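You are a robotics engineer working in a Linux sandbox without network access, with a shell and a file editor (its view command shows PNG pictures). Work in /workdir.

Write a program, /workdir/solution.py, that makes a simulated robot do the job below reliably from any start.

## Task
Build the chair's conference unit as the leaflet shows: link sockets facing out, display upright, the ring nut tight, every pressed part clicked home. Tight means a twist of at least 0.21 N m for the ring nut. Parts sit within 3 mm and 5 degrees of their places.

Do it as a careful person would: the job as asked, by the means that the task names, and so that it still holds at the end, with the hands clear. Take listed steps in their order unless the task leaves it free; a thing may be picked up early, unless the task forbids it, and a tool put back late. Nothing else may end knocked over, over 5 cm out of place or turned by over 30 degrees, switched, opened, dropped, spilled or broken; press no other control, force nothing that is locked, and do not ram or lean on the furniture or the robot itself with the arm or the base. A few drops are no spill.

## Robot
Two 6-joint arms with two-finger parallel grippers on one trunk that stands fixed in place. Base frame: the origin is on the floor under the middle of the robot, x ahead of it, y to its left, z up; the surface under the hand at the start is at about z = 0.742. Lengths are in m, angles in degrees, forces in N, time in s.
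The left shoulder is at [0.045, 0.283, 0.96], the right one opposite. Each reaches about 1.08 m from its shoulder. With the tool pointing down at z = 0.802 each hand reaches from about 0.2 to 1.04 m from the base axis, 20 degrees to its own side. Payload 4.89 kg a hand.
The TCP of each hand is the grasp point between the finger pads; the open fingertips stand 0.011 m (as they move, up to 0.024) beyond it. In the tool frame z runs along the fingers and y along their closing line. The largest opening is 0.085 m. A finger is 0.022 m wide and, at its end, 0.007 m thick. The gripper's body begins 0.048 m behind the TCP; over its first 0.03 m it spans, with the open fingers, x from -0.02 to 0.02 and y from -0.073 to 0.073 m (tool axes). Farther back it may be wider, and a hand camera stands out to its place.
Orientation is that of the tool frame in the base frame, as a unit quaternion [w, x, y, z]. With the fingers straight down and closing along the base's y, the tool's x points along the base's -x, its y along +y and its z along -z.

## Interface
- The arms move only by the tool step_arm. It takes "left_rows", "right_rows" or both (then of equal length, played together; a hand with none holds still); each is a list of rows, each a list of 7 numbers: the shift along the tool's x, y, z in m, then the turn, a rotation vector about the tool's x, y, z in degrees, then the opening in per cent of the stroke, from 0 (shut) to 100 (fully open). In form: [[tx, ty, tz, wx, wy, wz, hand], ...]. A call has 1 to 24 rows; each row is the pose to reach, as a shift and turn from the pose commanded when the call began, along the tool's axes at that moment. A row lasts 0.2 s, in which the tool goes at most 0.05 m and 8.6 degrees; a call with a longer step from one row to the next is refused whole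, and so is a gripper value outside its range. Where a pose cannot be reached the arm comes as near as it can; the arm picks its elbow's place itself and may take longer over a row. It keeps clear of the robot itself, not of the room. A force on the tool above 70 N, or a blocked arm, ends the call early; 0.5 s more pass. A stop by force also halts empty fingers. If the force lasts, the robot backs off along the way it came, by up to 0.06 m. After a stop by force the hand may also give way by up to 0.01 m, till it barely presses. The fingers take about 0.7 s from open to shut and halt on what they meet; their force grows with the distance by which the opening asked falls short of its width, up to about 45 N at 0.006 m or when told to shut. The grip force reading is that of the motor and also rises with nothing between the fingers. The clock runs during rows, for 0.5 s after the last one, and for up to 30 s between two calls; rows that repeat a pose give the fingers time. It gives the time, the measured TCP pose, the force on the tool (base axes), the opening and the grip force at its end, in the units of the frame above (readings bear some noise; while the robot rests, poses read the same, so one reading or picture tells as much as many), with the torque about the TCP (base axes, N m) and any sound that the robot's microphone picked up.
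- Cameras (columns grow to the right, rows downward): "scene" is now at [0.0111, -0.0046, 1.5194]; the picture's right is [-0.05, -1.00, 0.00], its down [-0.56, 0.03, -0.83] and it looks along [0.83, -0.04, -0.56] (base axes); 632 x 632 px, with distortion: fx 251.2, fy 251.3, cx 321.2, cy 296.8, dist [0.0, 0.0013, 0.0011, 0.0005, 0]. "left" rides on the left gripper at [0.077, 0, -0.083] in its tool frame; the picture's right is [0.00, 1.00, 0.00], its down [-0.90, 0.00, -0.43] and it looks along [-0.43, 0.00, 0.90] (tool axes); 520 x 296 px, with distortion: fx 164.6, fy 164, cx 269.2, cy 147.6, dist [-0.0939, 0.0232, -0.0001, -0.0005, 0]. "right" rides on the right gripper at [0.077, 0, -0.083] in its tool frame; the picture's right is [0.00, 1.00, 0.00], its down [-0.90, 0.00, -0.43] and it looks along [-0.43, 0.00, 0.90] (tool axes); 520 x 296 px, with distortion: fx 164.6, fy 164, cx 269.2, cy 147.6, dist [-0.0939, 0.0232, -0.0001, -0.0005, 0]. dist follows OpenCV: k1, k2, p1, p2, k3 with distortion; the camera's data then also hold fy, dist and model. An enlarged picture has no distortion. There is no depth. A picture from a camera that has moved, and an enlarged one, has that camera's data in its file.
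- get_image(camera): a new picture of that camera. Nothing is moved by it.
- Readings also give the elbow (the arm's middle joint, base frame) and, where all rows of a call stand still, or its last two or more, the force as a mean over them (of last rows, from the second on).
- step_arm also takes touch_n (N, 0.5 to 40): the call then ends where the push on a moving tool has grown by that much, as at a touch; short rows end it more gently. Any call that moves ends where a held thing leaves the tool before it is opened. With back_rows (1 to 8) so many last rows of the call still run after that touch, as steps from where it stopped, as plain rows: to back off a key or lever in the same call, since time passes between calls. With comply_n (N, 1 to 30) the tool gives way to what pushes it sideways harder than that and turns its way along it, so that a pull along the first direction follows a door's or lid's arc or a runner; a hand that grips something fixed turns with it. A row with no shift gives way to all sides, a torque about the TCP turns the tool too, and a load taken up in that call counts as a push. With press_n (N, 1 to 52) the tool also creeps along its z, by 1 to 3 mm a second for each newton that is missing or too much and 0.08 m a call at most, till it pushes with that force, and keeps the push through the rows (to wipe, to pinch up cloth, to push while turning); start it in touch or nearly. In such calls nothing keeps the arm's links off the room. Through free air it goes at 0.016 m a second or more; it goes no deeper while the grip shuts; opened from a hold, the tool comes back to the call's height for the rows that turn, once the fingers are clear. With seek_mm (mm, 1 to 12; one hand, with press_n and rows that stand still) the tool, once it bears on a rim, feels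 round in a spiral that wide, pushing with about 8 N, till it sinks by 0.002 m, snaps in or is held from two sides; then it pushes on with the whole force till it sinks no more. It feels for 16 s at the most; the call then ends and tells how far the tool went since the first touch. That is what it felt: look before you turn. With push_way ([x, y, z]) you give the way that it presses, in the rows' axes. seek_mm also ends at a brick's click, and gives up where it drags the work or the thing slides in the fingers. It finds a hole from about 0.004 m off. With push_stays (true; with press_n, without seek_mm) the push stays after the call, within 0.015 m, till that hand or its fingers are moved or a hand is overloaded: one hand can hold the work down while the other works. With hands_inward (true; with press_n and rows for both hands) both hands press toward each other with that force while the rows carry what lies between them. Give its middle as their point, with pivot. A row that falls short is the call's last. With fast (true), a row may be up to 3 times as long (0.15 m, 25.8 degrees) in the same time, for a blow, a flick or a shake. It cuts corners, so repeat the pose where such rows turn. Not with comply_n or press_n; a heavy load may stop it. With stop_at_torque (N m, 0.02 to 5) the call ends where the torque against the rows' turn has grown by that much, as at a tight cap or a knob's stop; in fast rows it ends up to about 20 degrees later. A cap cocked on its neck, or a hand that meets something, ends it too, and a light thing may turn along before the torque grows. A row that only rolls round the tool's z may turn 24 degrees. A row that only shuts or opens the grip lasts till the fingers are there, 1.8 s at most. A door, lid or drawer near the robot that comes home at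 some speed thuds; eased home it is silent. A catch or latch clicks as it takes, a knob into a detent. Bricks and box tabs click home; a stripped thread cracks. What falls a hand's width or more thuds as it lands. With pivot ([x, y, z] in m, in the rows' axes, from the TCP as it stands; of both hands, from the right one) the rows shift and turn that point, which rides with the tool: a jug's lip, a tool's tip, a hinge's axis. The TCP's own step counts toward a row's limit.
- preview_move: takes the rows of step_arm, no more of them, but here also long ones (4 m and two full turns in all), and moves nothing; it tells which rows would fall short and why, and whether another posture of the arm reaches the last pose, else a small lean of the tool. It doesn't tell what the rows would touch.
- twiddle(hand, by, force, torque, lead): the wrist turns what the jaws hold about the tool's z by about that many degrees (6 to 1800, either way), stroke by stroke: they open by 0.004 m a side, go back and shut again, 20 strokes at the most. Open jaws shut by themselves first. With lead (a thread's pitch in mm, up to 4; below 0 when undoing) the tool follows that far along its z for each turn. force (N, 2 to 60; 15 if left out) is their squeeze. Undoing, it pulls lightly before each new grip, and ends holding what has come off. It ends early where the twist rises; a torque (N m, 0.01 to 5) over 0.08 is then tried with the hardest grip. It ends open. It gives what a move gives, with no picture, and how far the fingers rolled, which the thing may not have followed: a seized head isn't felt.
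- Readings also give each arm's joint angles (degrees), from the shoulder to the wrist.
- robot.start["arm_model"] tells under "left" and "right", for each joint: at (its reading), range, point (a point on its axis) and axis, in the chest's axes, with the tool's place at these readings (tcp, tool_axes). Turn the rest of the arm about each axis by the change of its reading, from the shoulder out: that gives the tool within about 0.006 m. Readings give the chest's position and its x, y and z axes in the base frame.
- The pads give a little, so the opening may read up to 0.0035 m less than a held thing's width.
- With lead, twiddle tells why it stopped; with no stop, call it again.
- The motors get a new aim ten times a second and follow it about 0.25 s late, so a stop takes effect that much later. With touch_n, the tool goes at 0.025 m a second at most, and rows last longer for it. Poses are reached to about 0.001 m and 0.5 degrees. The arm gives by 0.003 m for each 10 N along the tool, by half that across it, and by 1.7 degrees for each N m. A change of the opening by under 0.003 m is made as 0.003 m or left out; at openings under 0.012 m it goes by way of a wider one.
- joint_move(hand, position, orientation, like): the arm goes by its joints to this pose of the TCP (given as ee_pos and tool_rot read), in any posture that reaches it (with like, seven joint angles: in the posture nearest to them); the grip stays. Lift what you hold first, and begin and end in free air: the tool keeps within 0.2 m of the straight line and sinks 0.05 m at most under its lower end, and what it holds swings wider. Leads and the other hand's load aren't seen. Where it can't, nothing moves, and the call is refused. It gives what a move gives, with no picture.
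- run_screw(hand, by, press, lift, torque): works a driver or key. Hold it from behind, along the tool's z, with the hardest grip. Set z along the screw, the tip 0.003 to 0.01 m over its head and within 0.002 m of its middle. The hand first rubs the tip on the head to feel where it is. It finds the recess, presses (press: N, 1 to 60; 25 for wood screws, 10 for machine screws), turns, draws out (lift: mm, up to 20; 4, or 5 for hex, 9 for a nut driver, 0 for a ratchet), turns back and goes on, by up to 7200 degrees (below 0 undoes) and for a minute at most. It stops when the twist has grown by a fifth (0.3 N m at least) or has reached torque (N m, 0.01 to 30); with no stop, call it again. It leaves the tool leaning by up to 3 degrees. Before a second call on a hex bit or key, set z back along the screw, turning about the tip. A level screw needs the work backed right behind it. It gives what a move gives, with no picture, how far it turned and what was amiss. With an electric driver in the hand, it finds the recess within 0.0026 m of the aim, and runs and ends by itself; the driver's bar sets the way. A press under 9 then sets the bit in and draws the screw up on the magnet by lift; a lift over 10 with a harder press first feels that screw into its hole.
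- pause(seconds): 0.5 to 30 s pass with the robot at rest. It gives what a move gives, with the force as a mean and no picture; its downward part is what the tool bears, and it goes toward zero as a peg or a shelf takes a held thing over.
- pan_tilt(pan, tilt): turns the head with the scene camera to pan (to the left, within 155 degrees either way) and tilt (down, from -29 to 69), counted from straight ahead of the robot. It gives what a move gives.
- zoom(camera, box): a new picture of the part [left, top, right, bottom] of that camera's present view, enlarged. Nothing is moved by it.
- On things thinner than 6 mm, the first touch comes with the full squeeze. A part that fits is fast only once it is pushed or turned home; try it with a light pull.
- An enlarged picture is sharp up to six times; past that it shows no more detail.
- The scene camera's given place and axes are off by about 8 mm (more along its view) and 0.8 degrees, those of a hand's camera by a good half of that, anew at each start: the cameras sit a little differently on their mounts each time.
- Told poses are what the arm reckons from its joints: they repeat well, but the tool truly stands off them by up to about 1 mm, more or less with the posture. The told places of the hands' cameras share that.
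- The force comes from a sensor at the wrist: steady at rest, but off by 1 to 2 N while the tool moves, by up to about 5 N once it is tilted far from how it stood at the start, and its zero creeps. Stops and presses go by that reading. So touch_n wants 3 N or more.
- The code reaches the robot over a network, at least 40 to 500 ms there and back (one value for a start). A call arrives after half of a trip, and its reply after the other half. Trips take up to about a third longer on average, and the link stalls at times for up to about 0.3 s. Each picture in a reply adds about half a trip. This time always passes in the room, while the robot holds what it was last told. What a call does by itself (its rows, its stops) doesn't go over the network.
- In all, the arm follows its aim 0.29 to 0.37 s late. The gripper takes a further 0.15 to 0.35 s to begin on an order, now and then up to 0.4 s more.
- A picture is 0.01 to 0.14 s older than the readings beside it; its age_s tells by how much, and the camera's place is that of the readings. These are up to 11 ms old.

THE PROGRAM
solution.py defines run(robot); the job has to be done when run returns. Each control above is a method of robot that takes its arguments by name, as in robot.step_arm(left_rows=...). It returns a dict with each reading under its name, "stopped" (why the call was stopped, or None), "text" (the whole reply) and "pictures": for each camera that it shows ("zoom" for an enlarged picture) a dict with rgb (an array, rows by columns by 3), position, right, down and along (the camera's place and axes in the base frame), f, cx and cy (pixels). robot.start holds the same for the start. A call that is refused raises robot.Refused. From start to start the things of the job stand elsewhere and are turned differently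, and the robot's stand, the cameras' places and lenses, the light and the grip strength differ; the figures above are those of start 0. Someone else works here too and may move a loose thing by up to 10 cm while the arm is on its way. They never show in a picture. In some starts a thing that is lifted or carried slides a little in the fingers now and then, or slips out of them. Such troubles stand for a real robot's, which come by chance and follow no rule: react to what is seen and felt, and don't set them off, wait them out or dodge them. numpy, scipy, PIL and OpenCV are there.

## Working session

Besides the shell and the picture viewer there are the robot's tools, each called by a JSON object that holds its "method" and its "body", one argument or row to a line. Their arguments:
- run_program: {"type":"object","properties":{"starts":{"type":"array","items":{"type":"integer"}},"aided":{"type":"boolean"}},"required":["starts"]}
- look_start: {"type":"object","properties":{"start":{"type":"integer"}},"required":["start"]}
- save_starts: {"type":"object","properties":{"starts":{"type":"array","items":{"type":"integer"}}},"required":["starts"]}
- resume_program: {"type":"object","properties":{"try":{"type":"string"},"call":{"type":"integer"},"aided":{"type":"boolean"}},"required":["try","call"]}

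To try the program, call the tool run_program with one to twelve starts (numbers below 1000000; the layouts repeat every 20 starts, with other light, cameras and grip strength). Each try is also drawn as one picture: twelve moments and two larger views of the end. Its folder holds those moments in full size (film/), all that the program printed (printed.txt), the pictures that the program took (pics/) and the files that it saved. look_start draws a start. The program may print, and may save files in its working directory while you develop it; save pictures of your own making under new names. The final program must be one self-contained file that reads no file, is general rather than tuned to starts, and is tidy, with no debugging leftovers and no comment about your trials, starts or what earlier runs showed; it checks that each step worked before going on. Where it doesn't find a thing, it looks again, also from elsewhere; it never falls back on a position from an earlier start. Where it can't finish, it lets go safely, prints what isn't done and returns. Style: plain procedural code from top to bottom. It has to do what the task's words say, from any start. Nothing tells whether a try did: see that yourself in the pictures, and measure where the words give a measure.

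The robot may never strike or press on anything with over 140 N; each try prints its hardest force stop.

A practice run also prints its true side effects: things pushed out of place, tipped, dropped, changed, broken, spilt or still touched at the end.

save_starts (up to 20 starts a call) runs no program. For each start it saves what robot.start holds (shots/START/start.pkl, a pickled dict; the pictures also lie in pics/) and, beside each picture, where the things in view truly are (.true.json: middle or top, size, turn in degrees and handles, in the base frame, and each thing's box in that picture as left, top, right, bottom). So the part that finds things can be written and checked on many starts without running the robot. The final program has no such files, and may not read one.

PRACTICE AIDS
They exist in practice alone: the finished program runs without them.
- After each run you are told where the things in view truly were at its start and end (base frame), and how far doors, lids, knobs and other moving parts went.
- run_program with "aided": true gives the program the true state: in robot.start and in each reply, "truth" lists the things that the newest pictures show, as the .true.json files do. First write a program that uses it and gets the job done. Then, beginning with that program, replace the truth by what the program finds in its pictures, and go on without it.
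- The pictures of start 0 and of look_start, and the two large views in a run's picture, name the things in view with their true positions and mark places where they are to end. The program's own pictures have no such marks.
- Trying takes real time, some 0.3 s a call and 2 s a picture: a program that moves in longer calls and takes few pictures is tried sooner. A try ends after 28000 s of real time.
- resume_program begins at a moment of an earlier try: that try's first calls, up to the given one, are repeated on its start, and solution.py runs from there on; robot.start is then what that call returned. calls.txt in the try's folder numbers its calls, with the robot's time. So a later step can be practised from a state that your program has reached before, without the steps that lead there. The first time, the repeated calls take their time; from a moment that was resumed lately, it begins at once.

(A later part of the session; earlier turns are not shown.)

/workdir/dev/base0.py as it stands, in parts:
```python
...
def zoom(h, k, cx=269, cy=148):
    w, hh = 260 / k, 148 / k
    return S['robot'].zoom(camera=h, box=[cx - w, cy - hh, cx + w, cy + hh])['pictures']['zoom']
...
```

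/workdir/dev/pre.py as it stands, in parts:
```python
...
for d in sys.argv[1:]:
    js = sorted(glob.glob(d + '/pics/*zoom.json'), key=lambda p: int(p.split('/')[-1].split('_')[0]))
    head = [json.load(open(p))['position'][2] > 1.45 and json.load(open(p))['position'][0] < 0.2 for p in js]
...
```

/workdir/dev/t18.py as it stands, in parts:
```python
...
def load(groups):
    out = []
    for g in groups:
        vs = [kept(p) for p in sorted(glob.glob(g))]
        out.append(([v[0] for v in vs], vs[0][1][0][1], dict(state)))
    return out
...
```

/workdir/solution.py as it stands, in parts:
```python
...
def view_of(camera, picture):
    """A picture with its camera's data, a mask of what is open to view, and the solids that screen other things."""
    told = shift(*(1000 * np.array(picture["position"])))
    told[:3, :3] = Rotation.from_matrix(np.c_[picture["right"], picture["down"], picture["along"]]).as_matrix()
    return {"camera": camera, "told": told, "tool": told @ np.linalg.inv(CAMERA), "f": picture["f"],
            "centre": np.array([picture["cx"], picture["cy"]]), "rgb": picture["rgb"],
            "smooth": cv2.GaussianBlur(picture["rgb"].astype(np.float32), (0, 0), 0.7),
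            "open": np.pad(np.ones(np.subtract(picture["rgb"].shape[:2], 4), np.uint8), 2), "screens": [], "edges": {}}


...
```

View /workdir/pics/m.png

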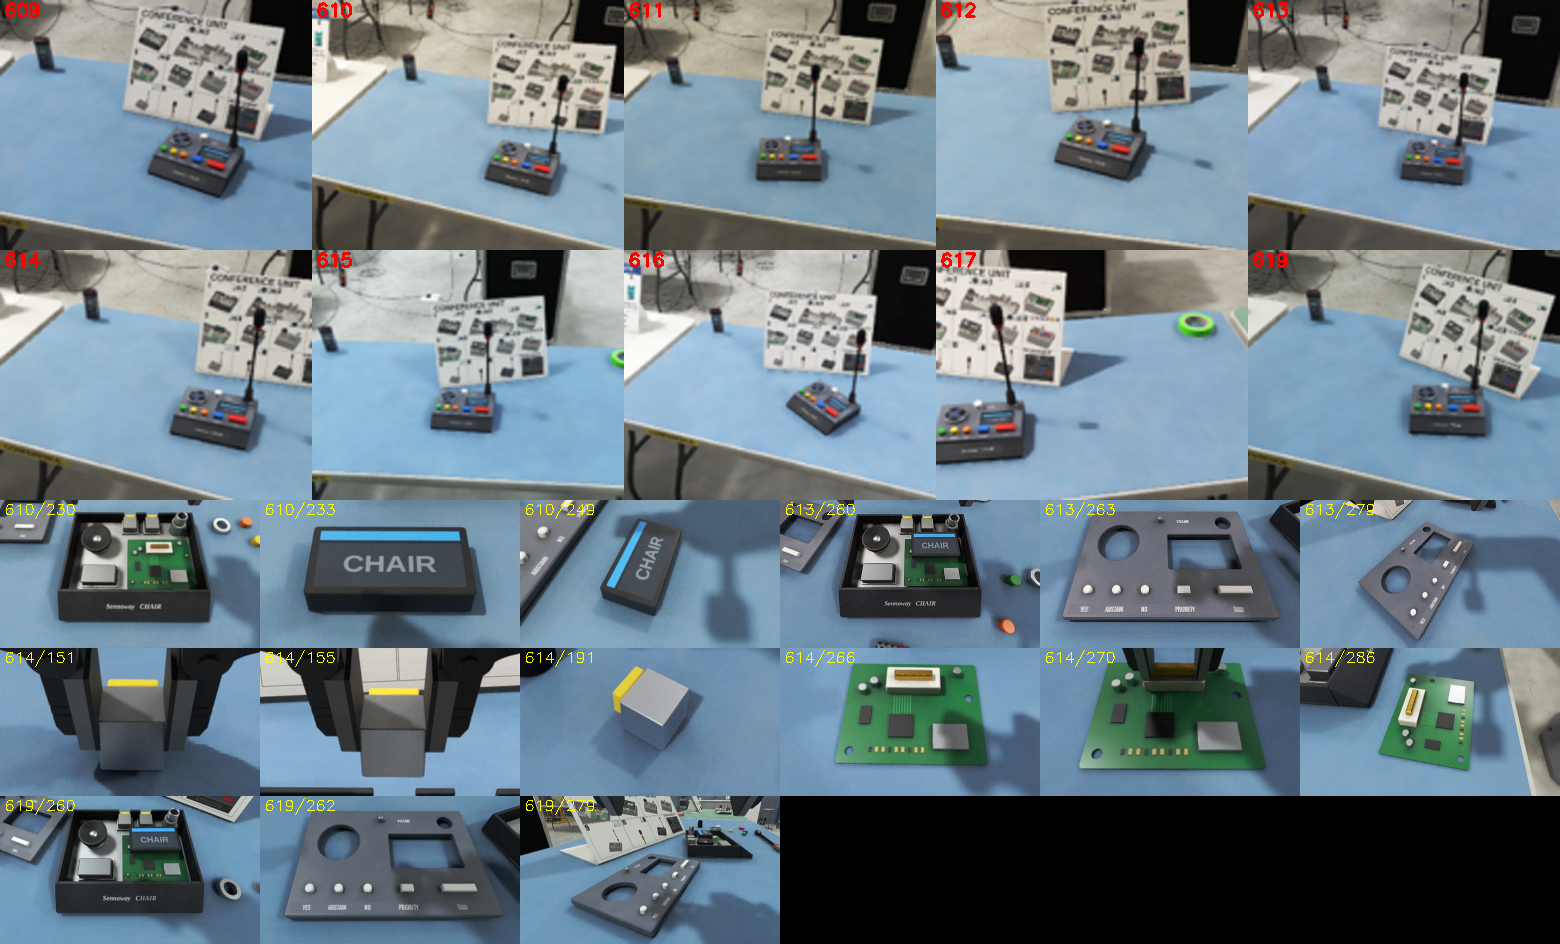

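{"method": "run_program", "body": {
  "starts": [700,701,702,703,704,705,706,707,708,718]
}}

```text
start 700: the program ran to its end; ended at 844 s after 532 calls; force stops 0; side effects: none; picture: runs/038_start700/film.png
truly, at the start (base frame, m): unit shell middle [0.84, 0.028, 0.768], turned -115.0 degrees; steel ballast middle [0.975, -0.168, 0.753], turned -73.0 degrees; main board middle [0.691, 0.267, 0.751], turned -108.0 degrees; link socket block middle [0.887, -0.222, 0.752], turned -95.0 degrees; link socket block middle [0.85, -0.329, 0.752], turned -107.0 degrees; loudspeaker driver middle [1.014, -0.321, 0.757], turned -77.0 degrees; top cover middle [0.93, 0.293, 0.753], turned -97.0 degrees; display module middle [0.807, 0.339, 0.749], turned -60.0 degrees; ring nut middle [0.908, -0.165, 0.747], turned -98.0 degrees; speaker grille middle [0.812, -0.223, 0.749], turned -92.0 degrees; green vote key middle [0.666, -0.139, 0.748], turned -123.0 degrees; yellow vote key middle [0.707, -0.211, 0.748], turned -105.0 degrees; orange vote key middle [0.853, -0.159, 0.748], turned -126.0 degrees; blue priority key middle [0.759, -0.286, 0.748], turned -59.0 degrees; red talk key middle [0.677, -0.347, 0.748], turned -142.0 degrees; volume knob middle [0.81, -0.16, 0.75], turned -130.0 degrees
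truly, at the end (base frame, m): unit shell middle [0.839, 0.028, 0.768], turned -116.0 degrees; main board middle [0.821, -0.008, 0.764], turned -116.0 degrees; link socket block middle [0.886, -0.031, 0.758], turned -116.0 degrees; link socket block middle [0.903, 0.004, 0.758], turned -116.0 degrees; loudspeaker driver middle [0.894, 0.065, 0.763], turned -58.0 degrees; top cover middle [0.854, 0.021, 0.782], turned -116.0 degrees; display module middle [0.84, -0.017, 0.774], turned -116.0 degrees; ring nut middle [0.862, -0.065, 0.789], turned -102.0 degrees; speaker grille middle [0.893, 0.067, 0.787], turned -73.0 degrees; green vote key middle [0.852, 0.111, 0.791], turned -104.0 degrees; yellow vote key middle [0.839, 0.086, 0.791], turned -70.0 degrees; orange vote key middle [0.827, 0.061, 0.791], turned -122.0 degrees; blue priority key middle [0.811, 0.026, 0.79], turned -116.0 degrees; red talk key middle [0.789, -0.019, 0.79], turned -115.0 degrees; volume knob middle [0.899, 0.008, 0.792], turned -126.0 degrees; short gooseneck middle [0.862, -0.065, 0.914], turned -161.0 degrees
The conference unit is built.

start 701: the program ran to its end; ended at 1457 s after 719 calls; force stops 0; side effects: none; picture: runs/038_start701/film.png
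truly, at the start (base frame, m): unit shell middle [0.866, 0.076, 0.768], turned -102.0 degrees; steel ballast middle [0.983, -0.109, 0.753], turned -74.0 degrees; main board middle [0.819, 0.267, 0.751], turned -105.0 degrees; link socket block middle [0.983, -0.183, 0.752], turned -119.0 degrees; link socket block middle [0.936, -0.251, 0.752], turned -97.0 degrees; loudspeaker driver middle [0.91, -0.353, 0.757], turned -125.0 degrees; top cover middle [1.037, 0.32, 0.753], turned -95.0 degrees; display module middle [0.793, 0.395, 0.749], turned -100.0 degrees; ring nut middle [0.891, -0.082, 0.747], turned -65.0 degrees; speaker grille middle [0.861, -0.152, 0.749], turned -87.0 degrees; green vote key middle [0.793, -0.064, 0.748], turned -114.0 degrees; yellow vote key middle [0.876, -0.224, 0.748], turned -99.0 degrees; orange vote key middle [0.804, -0.141, 0.748], turned -72.0 degrees; blue priority key middle [0.736, -0.201, 0.748], turned -64.0 degrees; red talk key middle [0.651, -0.217, 0.748], turned -99.0 degrees; volume knob middle [0.881, -0.279, 0.75], turned -61.0 degrees
truly, at the end (base frame, m): unit shell middle [0.91, 0.049, 0.768], turned -102.0 degrees; steel ballast middle [0.899, 0.103, 0.759], turned -102.0 degrees; main board middle [0.902, 0.01, 0.764], turned -102.0 degrees; link socket block middle [0.97, 0.004, 0.758], turned -101.0 degrees; link socket block middle [0.978, 0.041, 0.758], turned -104.0 degrees; loudspeaker driver middle [0.953, 0.099, 0.763], turned -77.0 degrees; top cover middle [0.926, 0.047, 0.782], turned -102.0 degrees; display module middle [0.923, 0.006, 0.774], turned -101.0 degrees; ring nut middle [0.954, -0.035, 0.789], turned -99.0 degrees; speaker grille middle [0.954, 0.1, 0.787], turned -70.0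 degrees; green vote key middle [0.902, 0.133, 0.791], turned -157.0 degrees; yellow vote key middle [0.897, 0.106, 0.79], turned -56.0 degrees; orange vote key middle [0.891, 0.078, 0.791], turned -54.0 degrees; blue priority key middle [0.883, 0.041, 0.791], turned -102.0 degrees; red talk key middle [0.873, -0.008, 0.79], turned -102.0 degrees; volume knob middle [0.973, 0.045, 0.792], turned -27.0 degrees
Setback: the shell is not where it was seen.
Setback: the left arm was stopped: stopped in row 5 (left hand): the held thing left the tool.
Setback: the yellow key has slid in the fingers.
Setback: the green key is not rightly in the fingers.
The conference unit is built.

start 702: the program ran to its end; ended at 911 s after 566 calls; force stops 0; side effects: none; picture: runs/038_start702/film.png
truly, at the start (base frame, m): unit shell middle [0.833, 0.138, 0.768], turned -101.0 degrees; steel ballast middle [0.925, -0.029, 0.753], turned -57.0 degrees; main board middle [0.698, 0.334, 0.751], turned -91.0 degrees; link socket block middle [0.828, -0.107, 0.752], turned -109.0 degrees; link socket block middle [0.9, -0.2, 0.752], turned -98.0 degrees; loudspeaker driver middle [1.01, -0.265, 0.757], turned -128.0 degrees; top cover middle [0.883, 0.419, 0.753], turned -85.0 degrees; display module middle [0.693, 0.472, 0.749], turned -115.0 degrees; ring nut middle [0.831, -0.01, 0.747], turned -86.0 degrees; speaker grille middle [0.714, -0.104, 0.749], turned -108.0 degrees; green vote key middle [0.724, -0.019, 0.748], turned -125.0 degrees; yellow vote key middle [0.648, -0.125, 0.748], turned -93.0 degrees; orange vote key middle [0.789, -0.039, 0.748], turned -111.0 degrees; blue priority key middle [0.798, -0.223, 0.748], turned -99.0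 degrees; red talk key middle [0.696, -0.178, 0.748], turned -78.0 degrees; volume knob middle [0.887, -0.095, 0.75], turned -86.0 degrees
truly, at the end (base frame, m): unit shell middle [0.832, 0.139, 0.768], turned -101.0 degrees; steel ballast middle [0.821, 0.193, 0.759], turned -101.0 degrees; main board middle [0.825, 0.099, 0.764], turned -101.0 degrees; link socket block middle [0.893, 0.094, 0.758], turned -100.0 degrees; link socket block middle [0.9, 0.132, 0.758], turned -101.0 degrees; loudspeaker driver middle [0.875, 0.189, 0.763], turned -94.0 degrees; top cover middle [0.848, 0.136, 0.782], turned -101.0 degrees; display module middle [0.845, 0.095, 0.774], turned -101.0 degrees; ring nut middle [0.878, 0.055, 0.789], turned -27.0 degrees; speaker grille middle [0.875, 0.19, 0.787], turned -88.0 degrees; green vote key middle [0.823, 0.222, 0.79], turned -46.0 degrees; yellow vote key middle [0.818, 0.195, 0.79], turned -14.0 degrees; orange vote key middle [0.812, 0.167, 0.791], turned -92.0 degrees; blue priority key middle [0.805, 0.13, 0.79], turned -101.0 degrees; red talk key middle [0.795, 0.081, 0.79], turned -101.0 degrees; volume knob middle [0.895, 0.135, 0.792], turned -67.0 degrees
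Setback: the grille is not rightly in the fingers.
The conference unit is built.

start 703: the program ran to its end; ended at 1110 s after 612 calls; force stops 0; side effects: none; picture: runs/038_start703/film.png
truly, at the start (base frame, m): unit shell middle [0.85, 0.062, 0.768], turned -99.0 degrees; steel ballast middle [0.982, -0.169, 0.753], turned -55.0 degrees; main board middle [0.775, 0.244, 0.751], turned -100.0 degrees; link socket block middle [0.941, -0.247, 0.752], turned -110.0 degrees; link socket block middle [0.963, -0.326, 0.752], turned -127.0 degrees; loudspeaker driver middle [1.036, -0.268, 0.757], turned -80.0 degrees; top cover middle [1.02, 0.292, 0.753], turned -83.0 degrees; display module middle [0.756, 0.361, 0.749], turned -85.0 degrees; ring nut middle [0.871, -0.149, 0.747], turned -66.0 degrees; speaker grille middle [0.869, -0.223, 0.749], turned -101.0 degrees; green vote key middle [0.7, -0.179, 0.748], turned -72.0 degrees; yellow vote key middle [0.812, -0.182, 0.748], turned -104.0 degrees; blue priority key middle [0.733, -0.221, 0.748], turned -79.0 degrees; red talk key middle [0.638, -0.314, 0.748], turned -65.0 degrees; volume knob middle [0.877, -0.313, 0.75], turned -87.0 degrees; short gooseneck middle [0.688, 0.0, 0.751], turned 69.0 degrees
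truly, at the end (base frame, m): unit shell middle [0.849, 0.061, 0.768], turned -100.0 degrees; main board middle [0.842, 0.021, 0.764], turned -100.0 degrees; link socket block middle [0.911, 0.018, 0.758], turned -100.0 degrees; link socket block middle [0.917, 0.055, 0.758], turned -100.0 degrees; top cover middle [0.865, 0.058, 0.782], turned -100.0 degrees; display module middle [0.863, 0.018, 0.774], turned -100.0 degrees; ring nut middle [0.896, -0.022, 0.789], turned -72.0 degrees; speaker grille middle [0.891, 0.112, 0.787], turned -65.0 degrees; green vote key middle [0.839, 0.144, 0.791], turned -52.0 degrees; yellow vote key middle [0.834, 0.116, 0.79], turned -69.0 degrees; blue priority key middle [0.823, 0.051, 0.791], turned -100.0 degrees; red talk key middle [0.814, 0.002, 0.79], turned -100.0 degrees; volume knob middle [0.912, 0.058, 0.792], turned -52.0 degrees; short gooseneck middle [0.896, -0.022, 0.914], turned -159.0 degrees; foam windshield middle [0.896, -0.022, 1.037], turned -91.0 degrees
Setback: the board is not rightly in the fingers.
Setback: the display has slid in the fingers.
The conference unit is built.

start 704: the program ran to its end; ended at 1122 s after 611 calls; force stops 0; side effects: none; picture: runs/038_start704/film.png
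truly, at the start (base frame, m): unit shell middle [0.856, 0.142, 0.768], turned -83.0 degrees; steel ballast middle [0.907, -0.055, 0.753], turned -91.0 degrees; main board middle [0.751, 0.338, 0.751], turned -109.0 degrees; link socket block middle [0.922, -0.113, 0.752], turned -82.0 degrees; link socket block middle [0.928, -0.171, 0.752], turned -116.0 degrees; loudspeaker driver middle [0.959, -0.25, 0.757], turned -106.0 degrees; top cover middle [0.964, 0.407, 0.753], turned -90.0 degrees; display module middle [0.842, 0.501, 0.749], turned -113.0 degrees; ring nut middle [0.816, -0.023, 0.747], turned -83.0 degrees; speaker grille middle [0.84, -0.111, 0.749], turned -93.0 degrees; green vote key middle [0.701, -0.093, 0.748], turned -115.0 degrees; yellow vote key middle [0.771, -0.138, 0.748], turned -115.0 degrees; blue priority key middle [0.819, -0.171, 0.748], turned -66.0 degrees; red talk key middle [0.702, -0.147, 0.748], turned -74.0 degrees; volume knob middle [0.903, -0.246, 0.75], turned -69.0 degrees; short gooseneck middle [0.674, 0.129, 0.751], turned 94.0 degrees
truly, at the end (base frame, m): unit shell middle [0.855, 0.142, 0.768], turned -83.0 degrees; main board middle [0.86, 0.102, 0.764], turned -83.0 degrees; link socket block middle [0.927, 0.118, 0.758], turned -83.0 degrees; loudspeaker driver middle [0.881, 0.203, 0.763], turned -68.0 degrees; top cover middle [0.871, 0.144, 0.782], turned -83.0 degrees; display module middle [0.881, 0.105, 0.774], turned -83.0 degrees; speaker grille middle [0.88, 0.204, 0.787], turned -67.0 degrees; green vote key middle [0.821, 0.218, 0.791], turned -138.0 degrees; yellow vote key middle [0.824, 0.191, 0.79], turned -140.0 degrees; blue priority key middle [0.832, 0.125, 0.79], turned -83.0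 degrees; red talk key middle [0.839, 0.075, 0.79], turned -83.0 degrees; volume knob middle [0.916, 0.158, 0.792], turned -27.0 degrees; short gooseneck middle [0.925, 0.076, 0.914], turned 172.0 degrees; foam windshield middle [0.925, 0.076, 1.037], turned -47.0 degrees
Setback: the driver is not rightly in the fingers.
Setback: the left arm was stopped: stopped in row 4 (left hand): the held thing left the tool.
The conference unit is built.

start 705: the program ran to its end; ended at 967 s after 627 calls; force stops 0; side effects: none; picture: runs/038_start705/film.png
truly, at the start (base frame, m): unit shell middle [0.806, 0.095, 0.768], turned -92.0 degrees; steel ballast middle [0.922, -0.006, 0.753], turned -77.0 degrees; main board middle [0.736, 0.32, 0.751], turned -89.0 degrees; link socket block middle [0.992, -0.024, 0.752], turned -41.0 degrees; link socket block middle [0.899, -0.075, 0.752], turned -124.0 degrees; loudspeaker driver middle [0.923, -0.272, 0.757], turned -93.0 degrees; top cover middle [0.905, 0.348, 0.753], turned -99.0 degrees; display module middle [0.669, 0.468, 0.749], turned -115.0 degrees; ring nut middle [0.814, -0.057, 0.747], turned -79.0 degrees; speaker grille middle [0.844, -0.152, 0.749], turned -94.0 degrees; green vote key middle [0.688, -0.055, 0.748], turned -72.0 degrees; yellow vote key middle [0.695, -0.1, 0.748], turned -82.0 degrees; orange vote key middle [0.767, -0.066, 0.748], turned -71.0 degrees; blue priority key middle [0.713, -0.194, 0.748], turned -121.0 degrees; red talk key middle [0.702, -0.25, 0.748], turned -101.0 degrees; volume knob middle [0.911, -0.147, 0.75], turned -81.0 degrees
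truly, at the end (base frame, m): unit shell middle [0.801, 0.125, 0.768], turned -93.0 degrees; steel ballast middle [0.782, 0.176, 0.759], turned -93.0 degrees; main board middle [0.798, 0.084, 0.764], turned -94.0 degrees; link socket block middle [0.866, 0.089, 0.758], turned -94.0 degrees; loudspeaker driver middle [0.836, 0.18, 0.763], turned -50.0 degrees; top cover middle [0.817, 0.124, 0.782], turned -93.0 degrees; display module middle [0.819, 0.083, 0.774], turned -93.0 degrees; ring nut middle [0.857, 0.047, 0.789], turned -75.0 degrees; speaker grille middle [0.836, 0.181, 0.787], turned -64.0 degrees; green vote key middle [0.78, 0.206, 0.79], turned -46.0 degrees; yellow vote key middle [0.779, 0.178, 0.79], turned -39.0 degrees; orange vote key middle [0.777, 0.15, 0.79], turned -44.0 degrees; blue priority key middle [0.775, 0.112, 0.79], turned -93.0 degrees; red talk key middle [0.772, 0.062, 0.791], turned -92.0 degrees; volume knob middle [0.863, 0.129, 0.792], turned -68.0 degrees; short gooseneck middle [0.857, 0.047, 0.914], turned -153.0 degrees
Setback: the shell is not where it was seen.
Setback: the foam has slid in the fingers.
The conference unit is built.

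start 706: the program ran to its end; ended at 1000 s after 538 calls; force stops 0; side effects: none; picture: runs/038_start706/film.png
truly, at the start (base frame, m): unit shell middle [0.846, 0.057, 0.768], turned -111.0 degrees; steel ballast middle [0.953, -0.137, 0.753], turned -118.0 degrees; main board middle [0.77, 0.275, 0.751], turned -88.0 degrees; link socket block middle [1.0, -0.227, 0.752], turned -93.0 degrees; link socket block middle [0.934, -0.204, 0.752], turned -95.0 degrees; loudspeaker driver middle [0.967, -0.331, 0.757], turned -75.0 degrees; top cover middle [0.942, 0.317, 0.753], turned -91.0 degrees; display module middle [0.734, 0.403, 0.749], turned -72.0 degrees; ring nut middle [0.866, -0.128, 0.747], turned -75.0 degrees; speaker grille middle [0.843, -0.19, 0.749], turned -93.0 degrees; green vote key middle [0.706, -0.154, 0.748], turned -68.0 degrees; yellow vote key middle [0.778, -0.252, 0.748], turned -92.0 degrees; orange vote key middle [0.798, -0.106, 0.748], turned -94.0 degrees; blue priority key middle [0.723, -0.207, 0.748], turned -59.0 degrees; red talk key middle [0.882, -0.265, 0.748], turned -80.0 degrees; volume knob middle [0.81, -0.292, 0.75], turned -90.0 degrees
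truly, at the end (base frame, m): unit shell middle [0.846, 0.057, 0.768], turned -111.0 degrees; steel ballast middle [0.843, 0.112, 0.759], turned -111.0 degrees; main board middle [0.831, 0.019, 0.764], turned -111.0 degrees; link socket block middle [0.897, 0.003, 0.758], turned -111.0 degrees; link socket block middle [0.911, 0.038, 0.758], turned -113.0 degrees; loudspeaker driver middle [0.896, 0.1, 0.763], turned -51.0 degrees; top cover middle [0.861, 0.051, 0.782], turned -111.0 degrees; display module middle [0.851, 0.012, 0.774], turned -111.0 degrees; ring nut middle [0.876, -0.034, 0.789], turned -87.0 degrees; speaker grille middle [0.896, 0.1, 0.787], turned -69.0 degrees; green vote key middle [0.851, 0.14, 0.79], turned 2.0 degrees; yellow vote key middle [0.841, 0.114, 0.791], turned -53.0 degrees; orange vote key middle [0.831, 0.088, 0.791], turned -85.0 degrees; blue priority key middle [0.817, 0.052, 0.791], turned -111.0 degrees; red talk key middle [0.8, 0.006, 0.791], turned -111.0 degrees; volume knob middle [0.907, 0.042, 0.792], turned -50.0 degrees
The conference unit is built.

start 707: the program ran to its end; ended at 1141 s after 624 calls; force stops 0; side effects: none; picture: runs/038_start707/film.png
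truly, at the start (base frame, m): unit shell middle [0.825, 0.383, 0.768], turned -82.0 degrees; steel ballast middle [0.931, 0.219, 0.753], turned -44.0 degrees; main board middle [0.627, 0.536, 0.751], turned -49.0 degrees; link socket block middle [0.988, 0.169, 0.752], turned -68.0 degrees; link socket block middle [0.897, 0.112, 0.752], turned -110.0 degrees; loudspeaker driver middle [0.957, -0.007, 0.757], turned -78.0 degrees; top cover middle [0.776, 0.63, 0.753], turned -73.0 degrees; display module middle [0.529, 0.654, 0.749], turned -99.0 degrees; ring nut middle [0.858, 0.205, 0.747], turned -63.0 degrees; speaker grille middle [0.827, 0.131, 0.749], turned -74.0 degrees; green vote key middle [0.8, 0.198, 0.748], turned -46.0 degrees; yellow vote key middle [0.739, 0.099, 0.748], turned -65.0 degrees; orange vote key middle [0.727, 0.18, 0.748], turned -88.0 degrees; blue priority key middle [0.803, -0.007, 0.748], turned -79.0 degrees; red talk key middle [0.763, -0.016, 0.748], turned -74.0 degrees; volume knob middle [0.833, 0.038, 0.75], turned -54.0 degrees
truly, at the end (base frame, m): unit shell middle [0.825, 0.383, 0.768], turned -82.0 degrees; steel ballast middle [0.797, 0.431, 0.759], turned -82.0 degrees; main board middle [0.831, 0.344, 0.764], turned -82.0 degrees; link socket block middle [0.897, 0.361, 0.758], turned -82.0 degrees; top cover middle [0.841, 0.386, 0.782], turned -82.0 degrees; display module middle [0.852, 0.346, 0.774], turned -82.0 degrees; speaker grille middle [0.849, 0.445, 0.787], turned -51.0 degrees; yellow vote key middle [0.794, 0.432, 0.79], turned 18.0 degrees; orange vote key middle [0.797, 0.404, 0.79], turned -65.0 degrees; blue priority key middle [0.802, 0.366, 0.791], turned -82.0 degrees; red talk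 key middle [0.809, 0.317, 0.791], turned -83.0 degrees; volume knob middle [0.886, 0.4, 0.792], turned -50.0 degrees; short gooseneck middle [0.895, 0.318, 0.914], turned -172.0 degrees; foam windshield middle [0.895, 0.318, 1.037], turned -53.0 degrees
Setback: the left arm was stopped: stopped in row 4 (left hand): the held thing left the tool.
Setback: the knob is not rightly in the fingers.
Setback: the left arm fell short.
The conference unit is built.

start 708: the program ran to its end; ended at 1313 s after 684 calls; force stops 0; side effects: none; picture: runs/038_start708/film.png
truly, at the start (base frame, m): unit shell middle [0.873, 0.092, 0.768], turned -71.0 degrees; steel ballast middle [0.946, -0.082, 0.753], turned -78.0 degrees; main board middle [0.727, 0.31, 0.751], turned -117.0 degrees; link socket block middle [0.935, -0.159, 0.752], turned -65.0 degrees; link socket block middle [0.872, -0.247, 0.752], turned -107.0 degrees; loudspeaker driver middle [0.951, -0.313, 0.757], turned -98.0 degrees; top cover middle [0.925, 0.333, 0.753], turned -94.0 degrees; display module middle [0.818, 0.478, 0.749], turned -109.0 degrees; ring nut middle [0.856, -0.069, 0.747], turned -65.0 degrees; speaker grille middle [0.838, -0.14, 0.749], turned -103.0 degrees; green vote key middle [0.77, -0.116, 0.748], turned -100.0 degrees; yellow vote key middle [0.726, -0.071, 0.748], turned -79.0 degrees; orange vote key middle [0.78, -0.058, 0.748], turned -78.0 degrees; blue priority key middle [0.811, -0.231, 0.748], turned -47.0 degrees; red talk key middle [0.672, -0.276, 0.748], turned -92.0 degrees; volume knob middle [0.888, -0.204, 0.75], turned -94.0 degrees
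truly, at the end (base frame, m): unit shell middle [0.873, 0.092, 0.768], turned -71.0 degrees; steel ballast middle [0.836, 0.133, 0.759], turned -71.0 degrees; main board middle [0.886, 0.053, 0.764], turned -72.0 degrees; link socket block middle [0.947, 0.083, 0.758], turned -71.0 degrees; link socket block middle [0.935, 0.119, 0.758], turned -71.0 degrees; loudspeaker driver middle [0.885, 0.157, 0.763], turned -59.0 degrees; top cover middle [0.888, 0.097, 0.782], turned -72.0 degrees; display module middle [0.906, 0.06, 0.774], turned -71.0 degrees; ring nut middle [0.954, 0.041, 0.789], turned -94.0 degrees; speaker grille middle [0.885, 0.157, 0.787], turned -84.0 degrees; green vote key middle [0.824, 0.16, 0.791], turned -94.0 degrees; yellow vote key middle [0.833, 0.134, 0.79], turned -91.0 degrees; orange vote key middle [0.842, 0.107, 0.791], turned -86.0 degrees; blue priority key middle [0.854, 0.071, 0.791], turned -71.0 degrees; red talk key middle [0.87, 0.024, 0.79], turned -72.0 degrees; volume knob middle [0.929, 0.12, 0.792], turned -60.0 degrees
Setback: the orange key is not rightly in the fingers.
The conference unit is built.

start 718: the program ran to its end; ended at 999 s after 560 calls; force stops 0; side effects: none; picture: runs/038_start718/film.png
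truly, at the start (base frame, m): unit shell middle [0.855, 0.229, 0.768], turned -80.0 degrees; steel ballast middle [0.931, 0.064, 0.753], turned -68.0 degrees; main board middle [0.647, 0.422, 0.751], turned -78.0 degrees; link socket block middle [0.975, 0.0, 0.752], turned -31.0 degrees; link socket block middle [0.918, -0.031, 0.752], turned -81.0 degrees; loudspeaker driver middle [0.936, -0.12, 0.757], turned -76.0 degrees; top cover middle [0.834, 0.484, 0.753], turned -93.0 degrees; display module middle [0.667, 0.558, 0.749], turned -91.0 degrees; ring nut middle [0.836, 0.083, 0.747], turned -87.0 degrees; speaker grille middle [0.849, -0.005, 0.749], turned -103.0 degrees; green vote key middle [0.672, 0.077, 0.748], turned -51.0 degrees; yellow vote key middle [0.677, -0.022, 0.748], turned -100.0 degrees; orange vote key middle [0.711, 0.084, 0.748], turned -58.0 degrees; blue priority key middle [0.667, -0.064, 0.748], turned -53.0 degrees; red talk key middle [0.736, -0.196, 0.748], turned -56.0 degrees; volume knob middle [0.835, -0.105, 0.75], turned -61.0 degrees
truly, at the end (base frame, m): unit shell middle [0.855, 0.228, 0.768], turned -80.0 degrees; main board middle [0.862, 0.189, 0.764], turned -80.0 degrees; link socket block middle [0.92, 0.246, 0.758], turned -81.0 degrees; loudspeaker driver middle [0.877, 0.291, 0.763], turned -22.0 degrees; top cover middle [0.871, 0.231, 0.782], turned -80.0 degrees; display module middle [0.883, 0.192, 0.774], turned -80.0 degrees; ring nut middle [0.927, 0.166, 0.789], turned -143.0 degrees; speaker grille middle [0.877, 0.291, 0.787], turned -78.0 degrees; green vote key middle [0.817, 0.302, 0.791], turned -85.0 degrees; yellow vote key middle [0.822, 0.275, 0.791], turned -120.0 degrees; orange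 vote key middle [0.827, 0.247, 0.791], turned -48.0 degrees; blue priority key middle [0.833, 0.21, 0.79], turned -80.0 degrees; red talk key middle [0.842, 0.161, 0.791], turned -80.0 degrees; volume knob middle [0.915, 0.247, 0.792], turned -36.0 degrees; short gooseneck middle [0.927, 0.166, 0.914], turned 175.0 degrees; foam windshield middle [0.927, 0.166, 1.037], turned -24.0 degrees
The conference unit is built.
```

```bash
cd /workdir && cmp solution.py old/final_037.py && python3 - <<'EOF'
import cv2, glob, json, numpy as np
t, u = [], []
for d in sorted(glob.glob('/workdir/runs/038_*')):
    b = cv2.imread(sorted(glob.glob(d + '/film/*'))[-1])[110:230, 235:385]
    b = cv2.resize(b, (260, 208), interpolation=cv2.INTER_CUBIC); cv2.putText(b, d[-3:], (4, 16), 0, 0.6, (0, 0, 255), 2); t.append(b)
    js = sorted(glob.glob(d + '/pics/*zoom.json'), key=lambda p: int(p.split('/')[-1].split('_')[0]))
    pick = [p for p in js if 1.15 < json.load(open(p))['position'][2] < 1.4 and json.load(open(p))['along'][2] < -0.7]
    a = cv2.imread((pick[0] if pick else js[-2]).replace('.json', '.png'))[::-1, ::-1]
    h, w = a.shape[:2]; u.append(cv2.resize(a[:, (w - int(1.25 * h)) // 2:][:, :int(1.25 * h)], (260, 208), interpolation=cv2.INTER_AREA))
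cv2.imwrite('/workdir/pics/m.png', np.vstack([np.hstack(t[:5]), np.hstack(u[:5]), np.hstack(t[5:]), np.hstack(u[5:])]))
EOF
grep -c "left the tool" runs/03[78]_*/printed.txt | grep -v ":0"; grep -c "has slid" runs/03[78]_*/printed.txt | grep -v ":0"; grep -l Setback runs/03[78]_*/printed.txt | wc -l; cat runs/03[78]_*/printed.txt | sed -E 's/the [a-z 12]+ (is|has)/X \1/; s/row [0-9]+ \(.*\)//; s/left arm|right arm/arm/' | sort | uniq -c; tail -62 solution.py
```

```text
runs/037_start614/printed.txt:1
runs/038_start701/printed.txt:1
runs/038_start704/printed.txt:1
runs/038_start707/printed.txt:1
runs/037_start614/printed.txt:1
runs/038_start701/printed.txt:1
runs/038_start703/printed.txt:1
runs/038_start705/printed.txt:1
11
      4 Setback: X has slid in the fingers.
      6 Setback: X is not rightly in the fingers.
      2 Setback: X is not where it was seen.
      2 Setback: the arm fell short.
      2 Setback: the arm was stopped: stopped in : the force on the tool changed by as much as was asked.
      4 Setback: the arm was stopped: stopped in : the held thing left the tool.
     20 The conference unit is built.
    state["built"].append(name)


def free_hand():
    """After a step has gone wrong: puts back what the hand still holds, and takes the hand up."""
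    hand, load = state["hand"], state["load"]
    call("pause", seconds=1.5)
    state["aim"][hand] = tool(hand)
    if load and holds_something(hand) and (tool(hand) @ load["held"])[2, 3] > state["where"][load["name"]][2, 3] + 5:
        lay_down(state["where"][load["name"]])
    elif load and holds_something(hand):
        let_go()
    elif state["last"][hand + "_grip_force"] > 1:
        grip(hand, min(gap(hand) + FULL_PLAY, STROKE))
    state["load"] = None
    rise(hand)


def persist(step, *arguments):
    """Runs a step; where it goes wrong, frees the hand, looks at the table anew and runs it again."""
    for tries in range(TRIES):
        try:
            if tries:
                free_hand()
            if tries and step is not get_bearings:
                look_again()
            return step(*arguments)
        except (Trouble, ValueError, state["robot"].Refused) as trouble:
            reason = str(trouble).split(";")[0]
            state["doubted"].update(map(kind, arguments))
            print(f"Setback: {reason}.")
    raise Trouble(reason)


def run(robot):
    start = robot.start
    state.update(robot=robot, last=dict(start), lens=start["pictures"], table=ROUGH_TABLE, built=[], tried=[], slides=[],
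                 doubted=set(), hand="left", load=None, clicked=False, opening=dict.fromkeys(HANDS, STROKE),
                 shoulder={hand: 1000 * np.add(start["chest position"], start["arm_model"][hand]["point"][0]) for hand in HANDS})
    state["aim"] = {hand: tool(hand) for hand in HANDS}
    to_do = list(SEATS)
    try:
        call("pan_tilt", pan=5, tilt=41)
        persist(get_bearings)
        for name in SEATS:
            persist(remember_unit)
            state["clicked"] = False
            persist(build_in, name)
            if name in PRESSED:
                persist(press_home, name)
            if name == "nut":
                persist(tighten)
            to_do.remove(name)
        print("The conference unit is built.")
    except Trouble as trouble:
        print(f"Stopped, because {trouble}. Not done: {', '.join(to_do)}.")
    try:
        free_hand()
        for hand in HANDS:
            park(hand)
    except (Trouble, robot.Refused) as trouble:
        print(f"The hands could not be taken clear: {trouble}.")
```

View /workdir/pics/m.png

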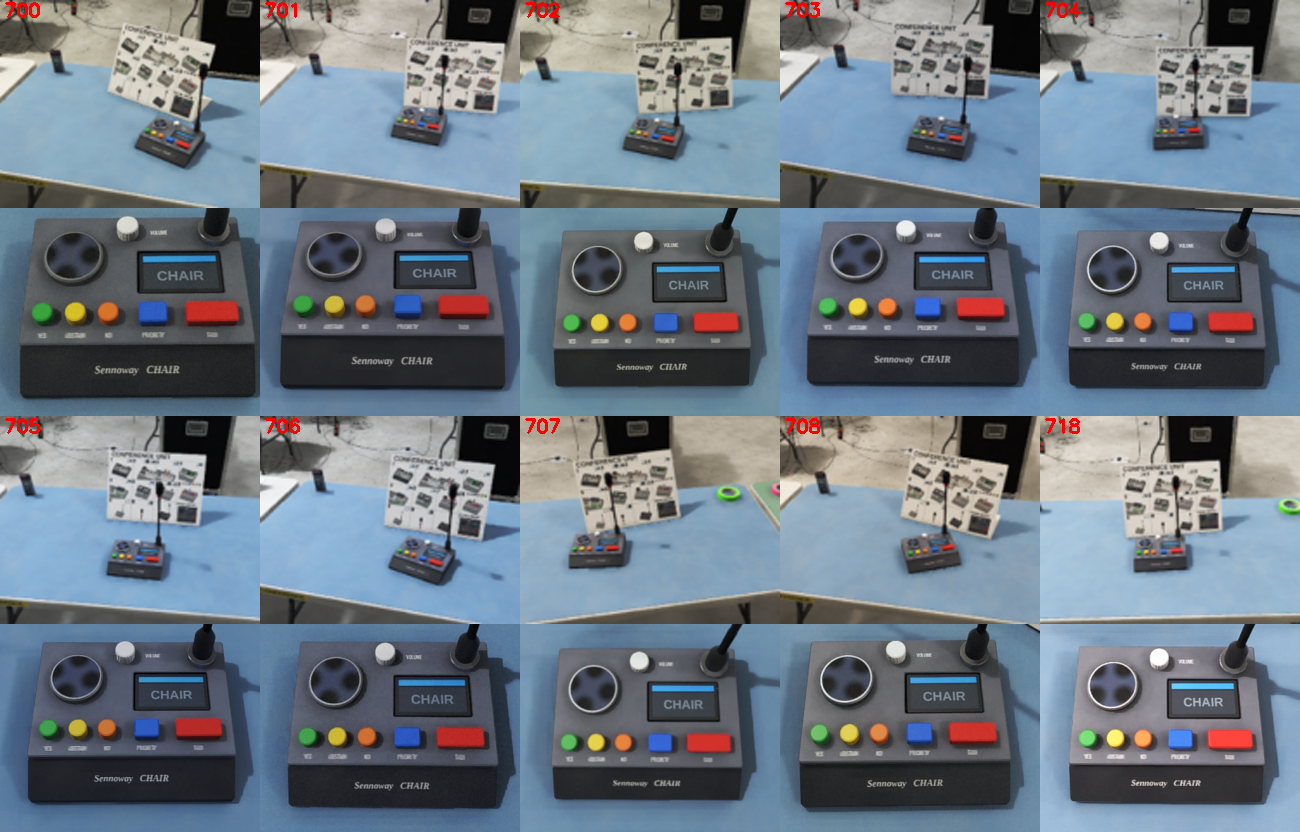

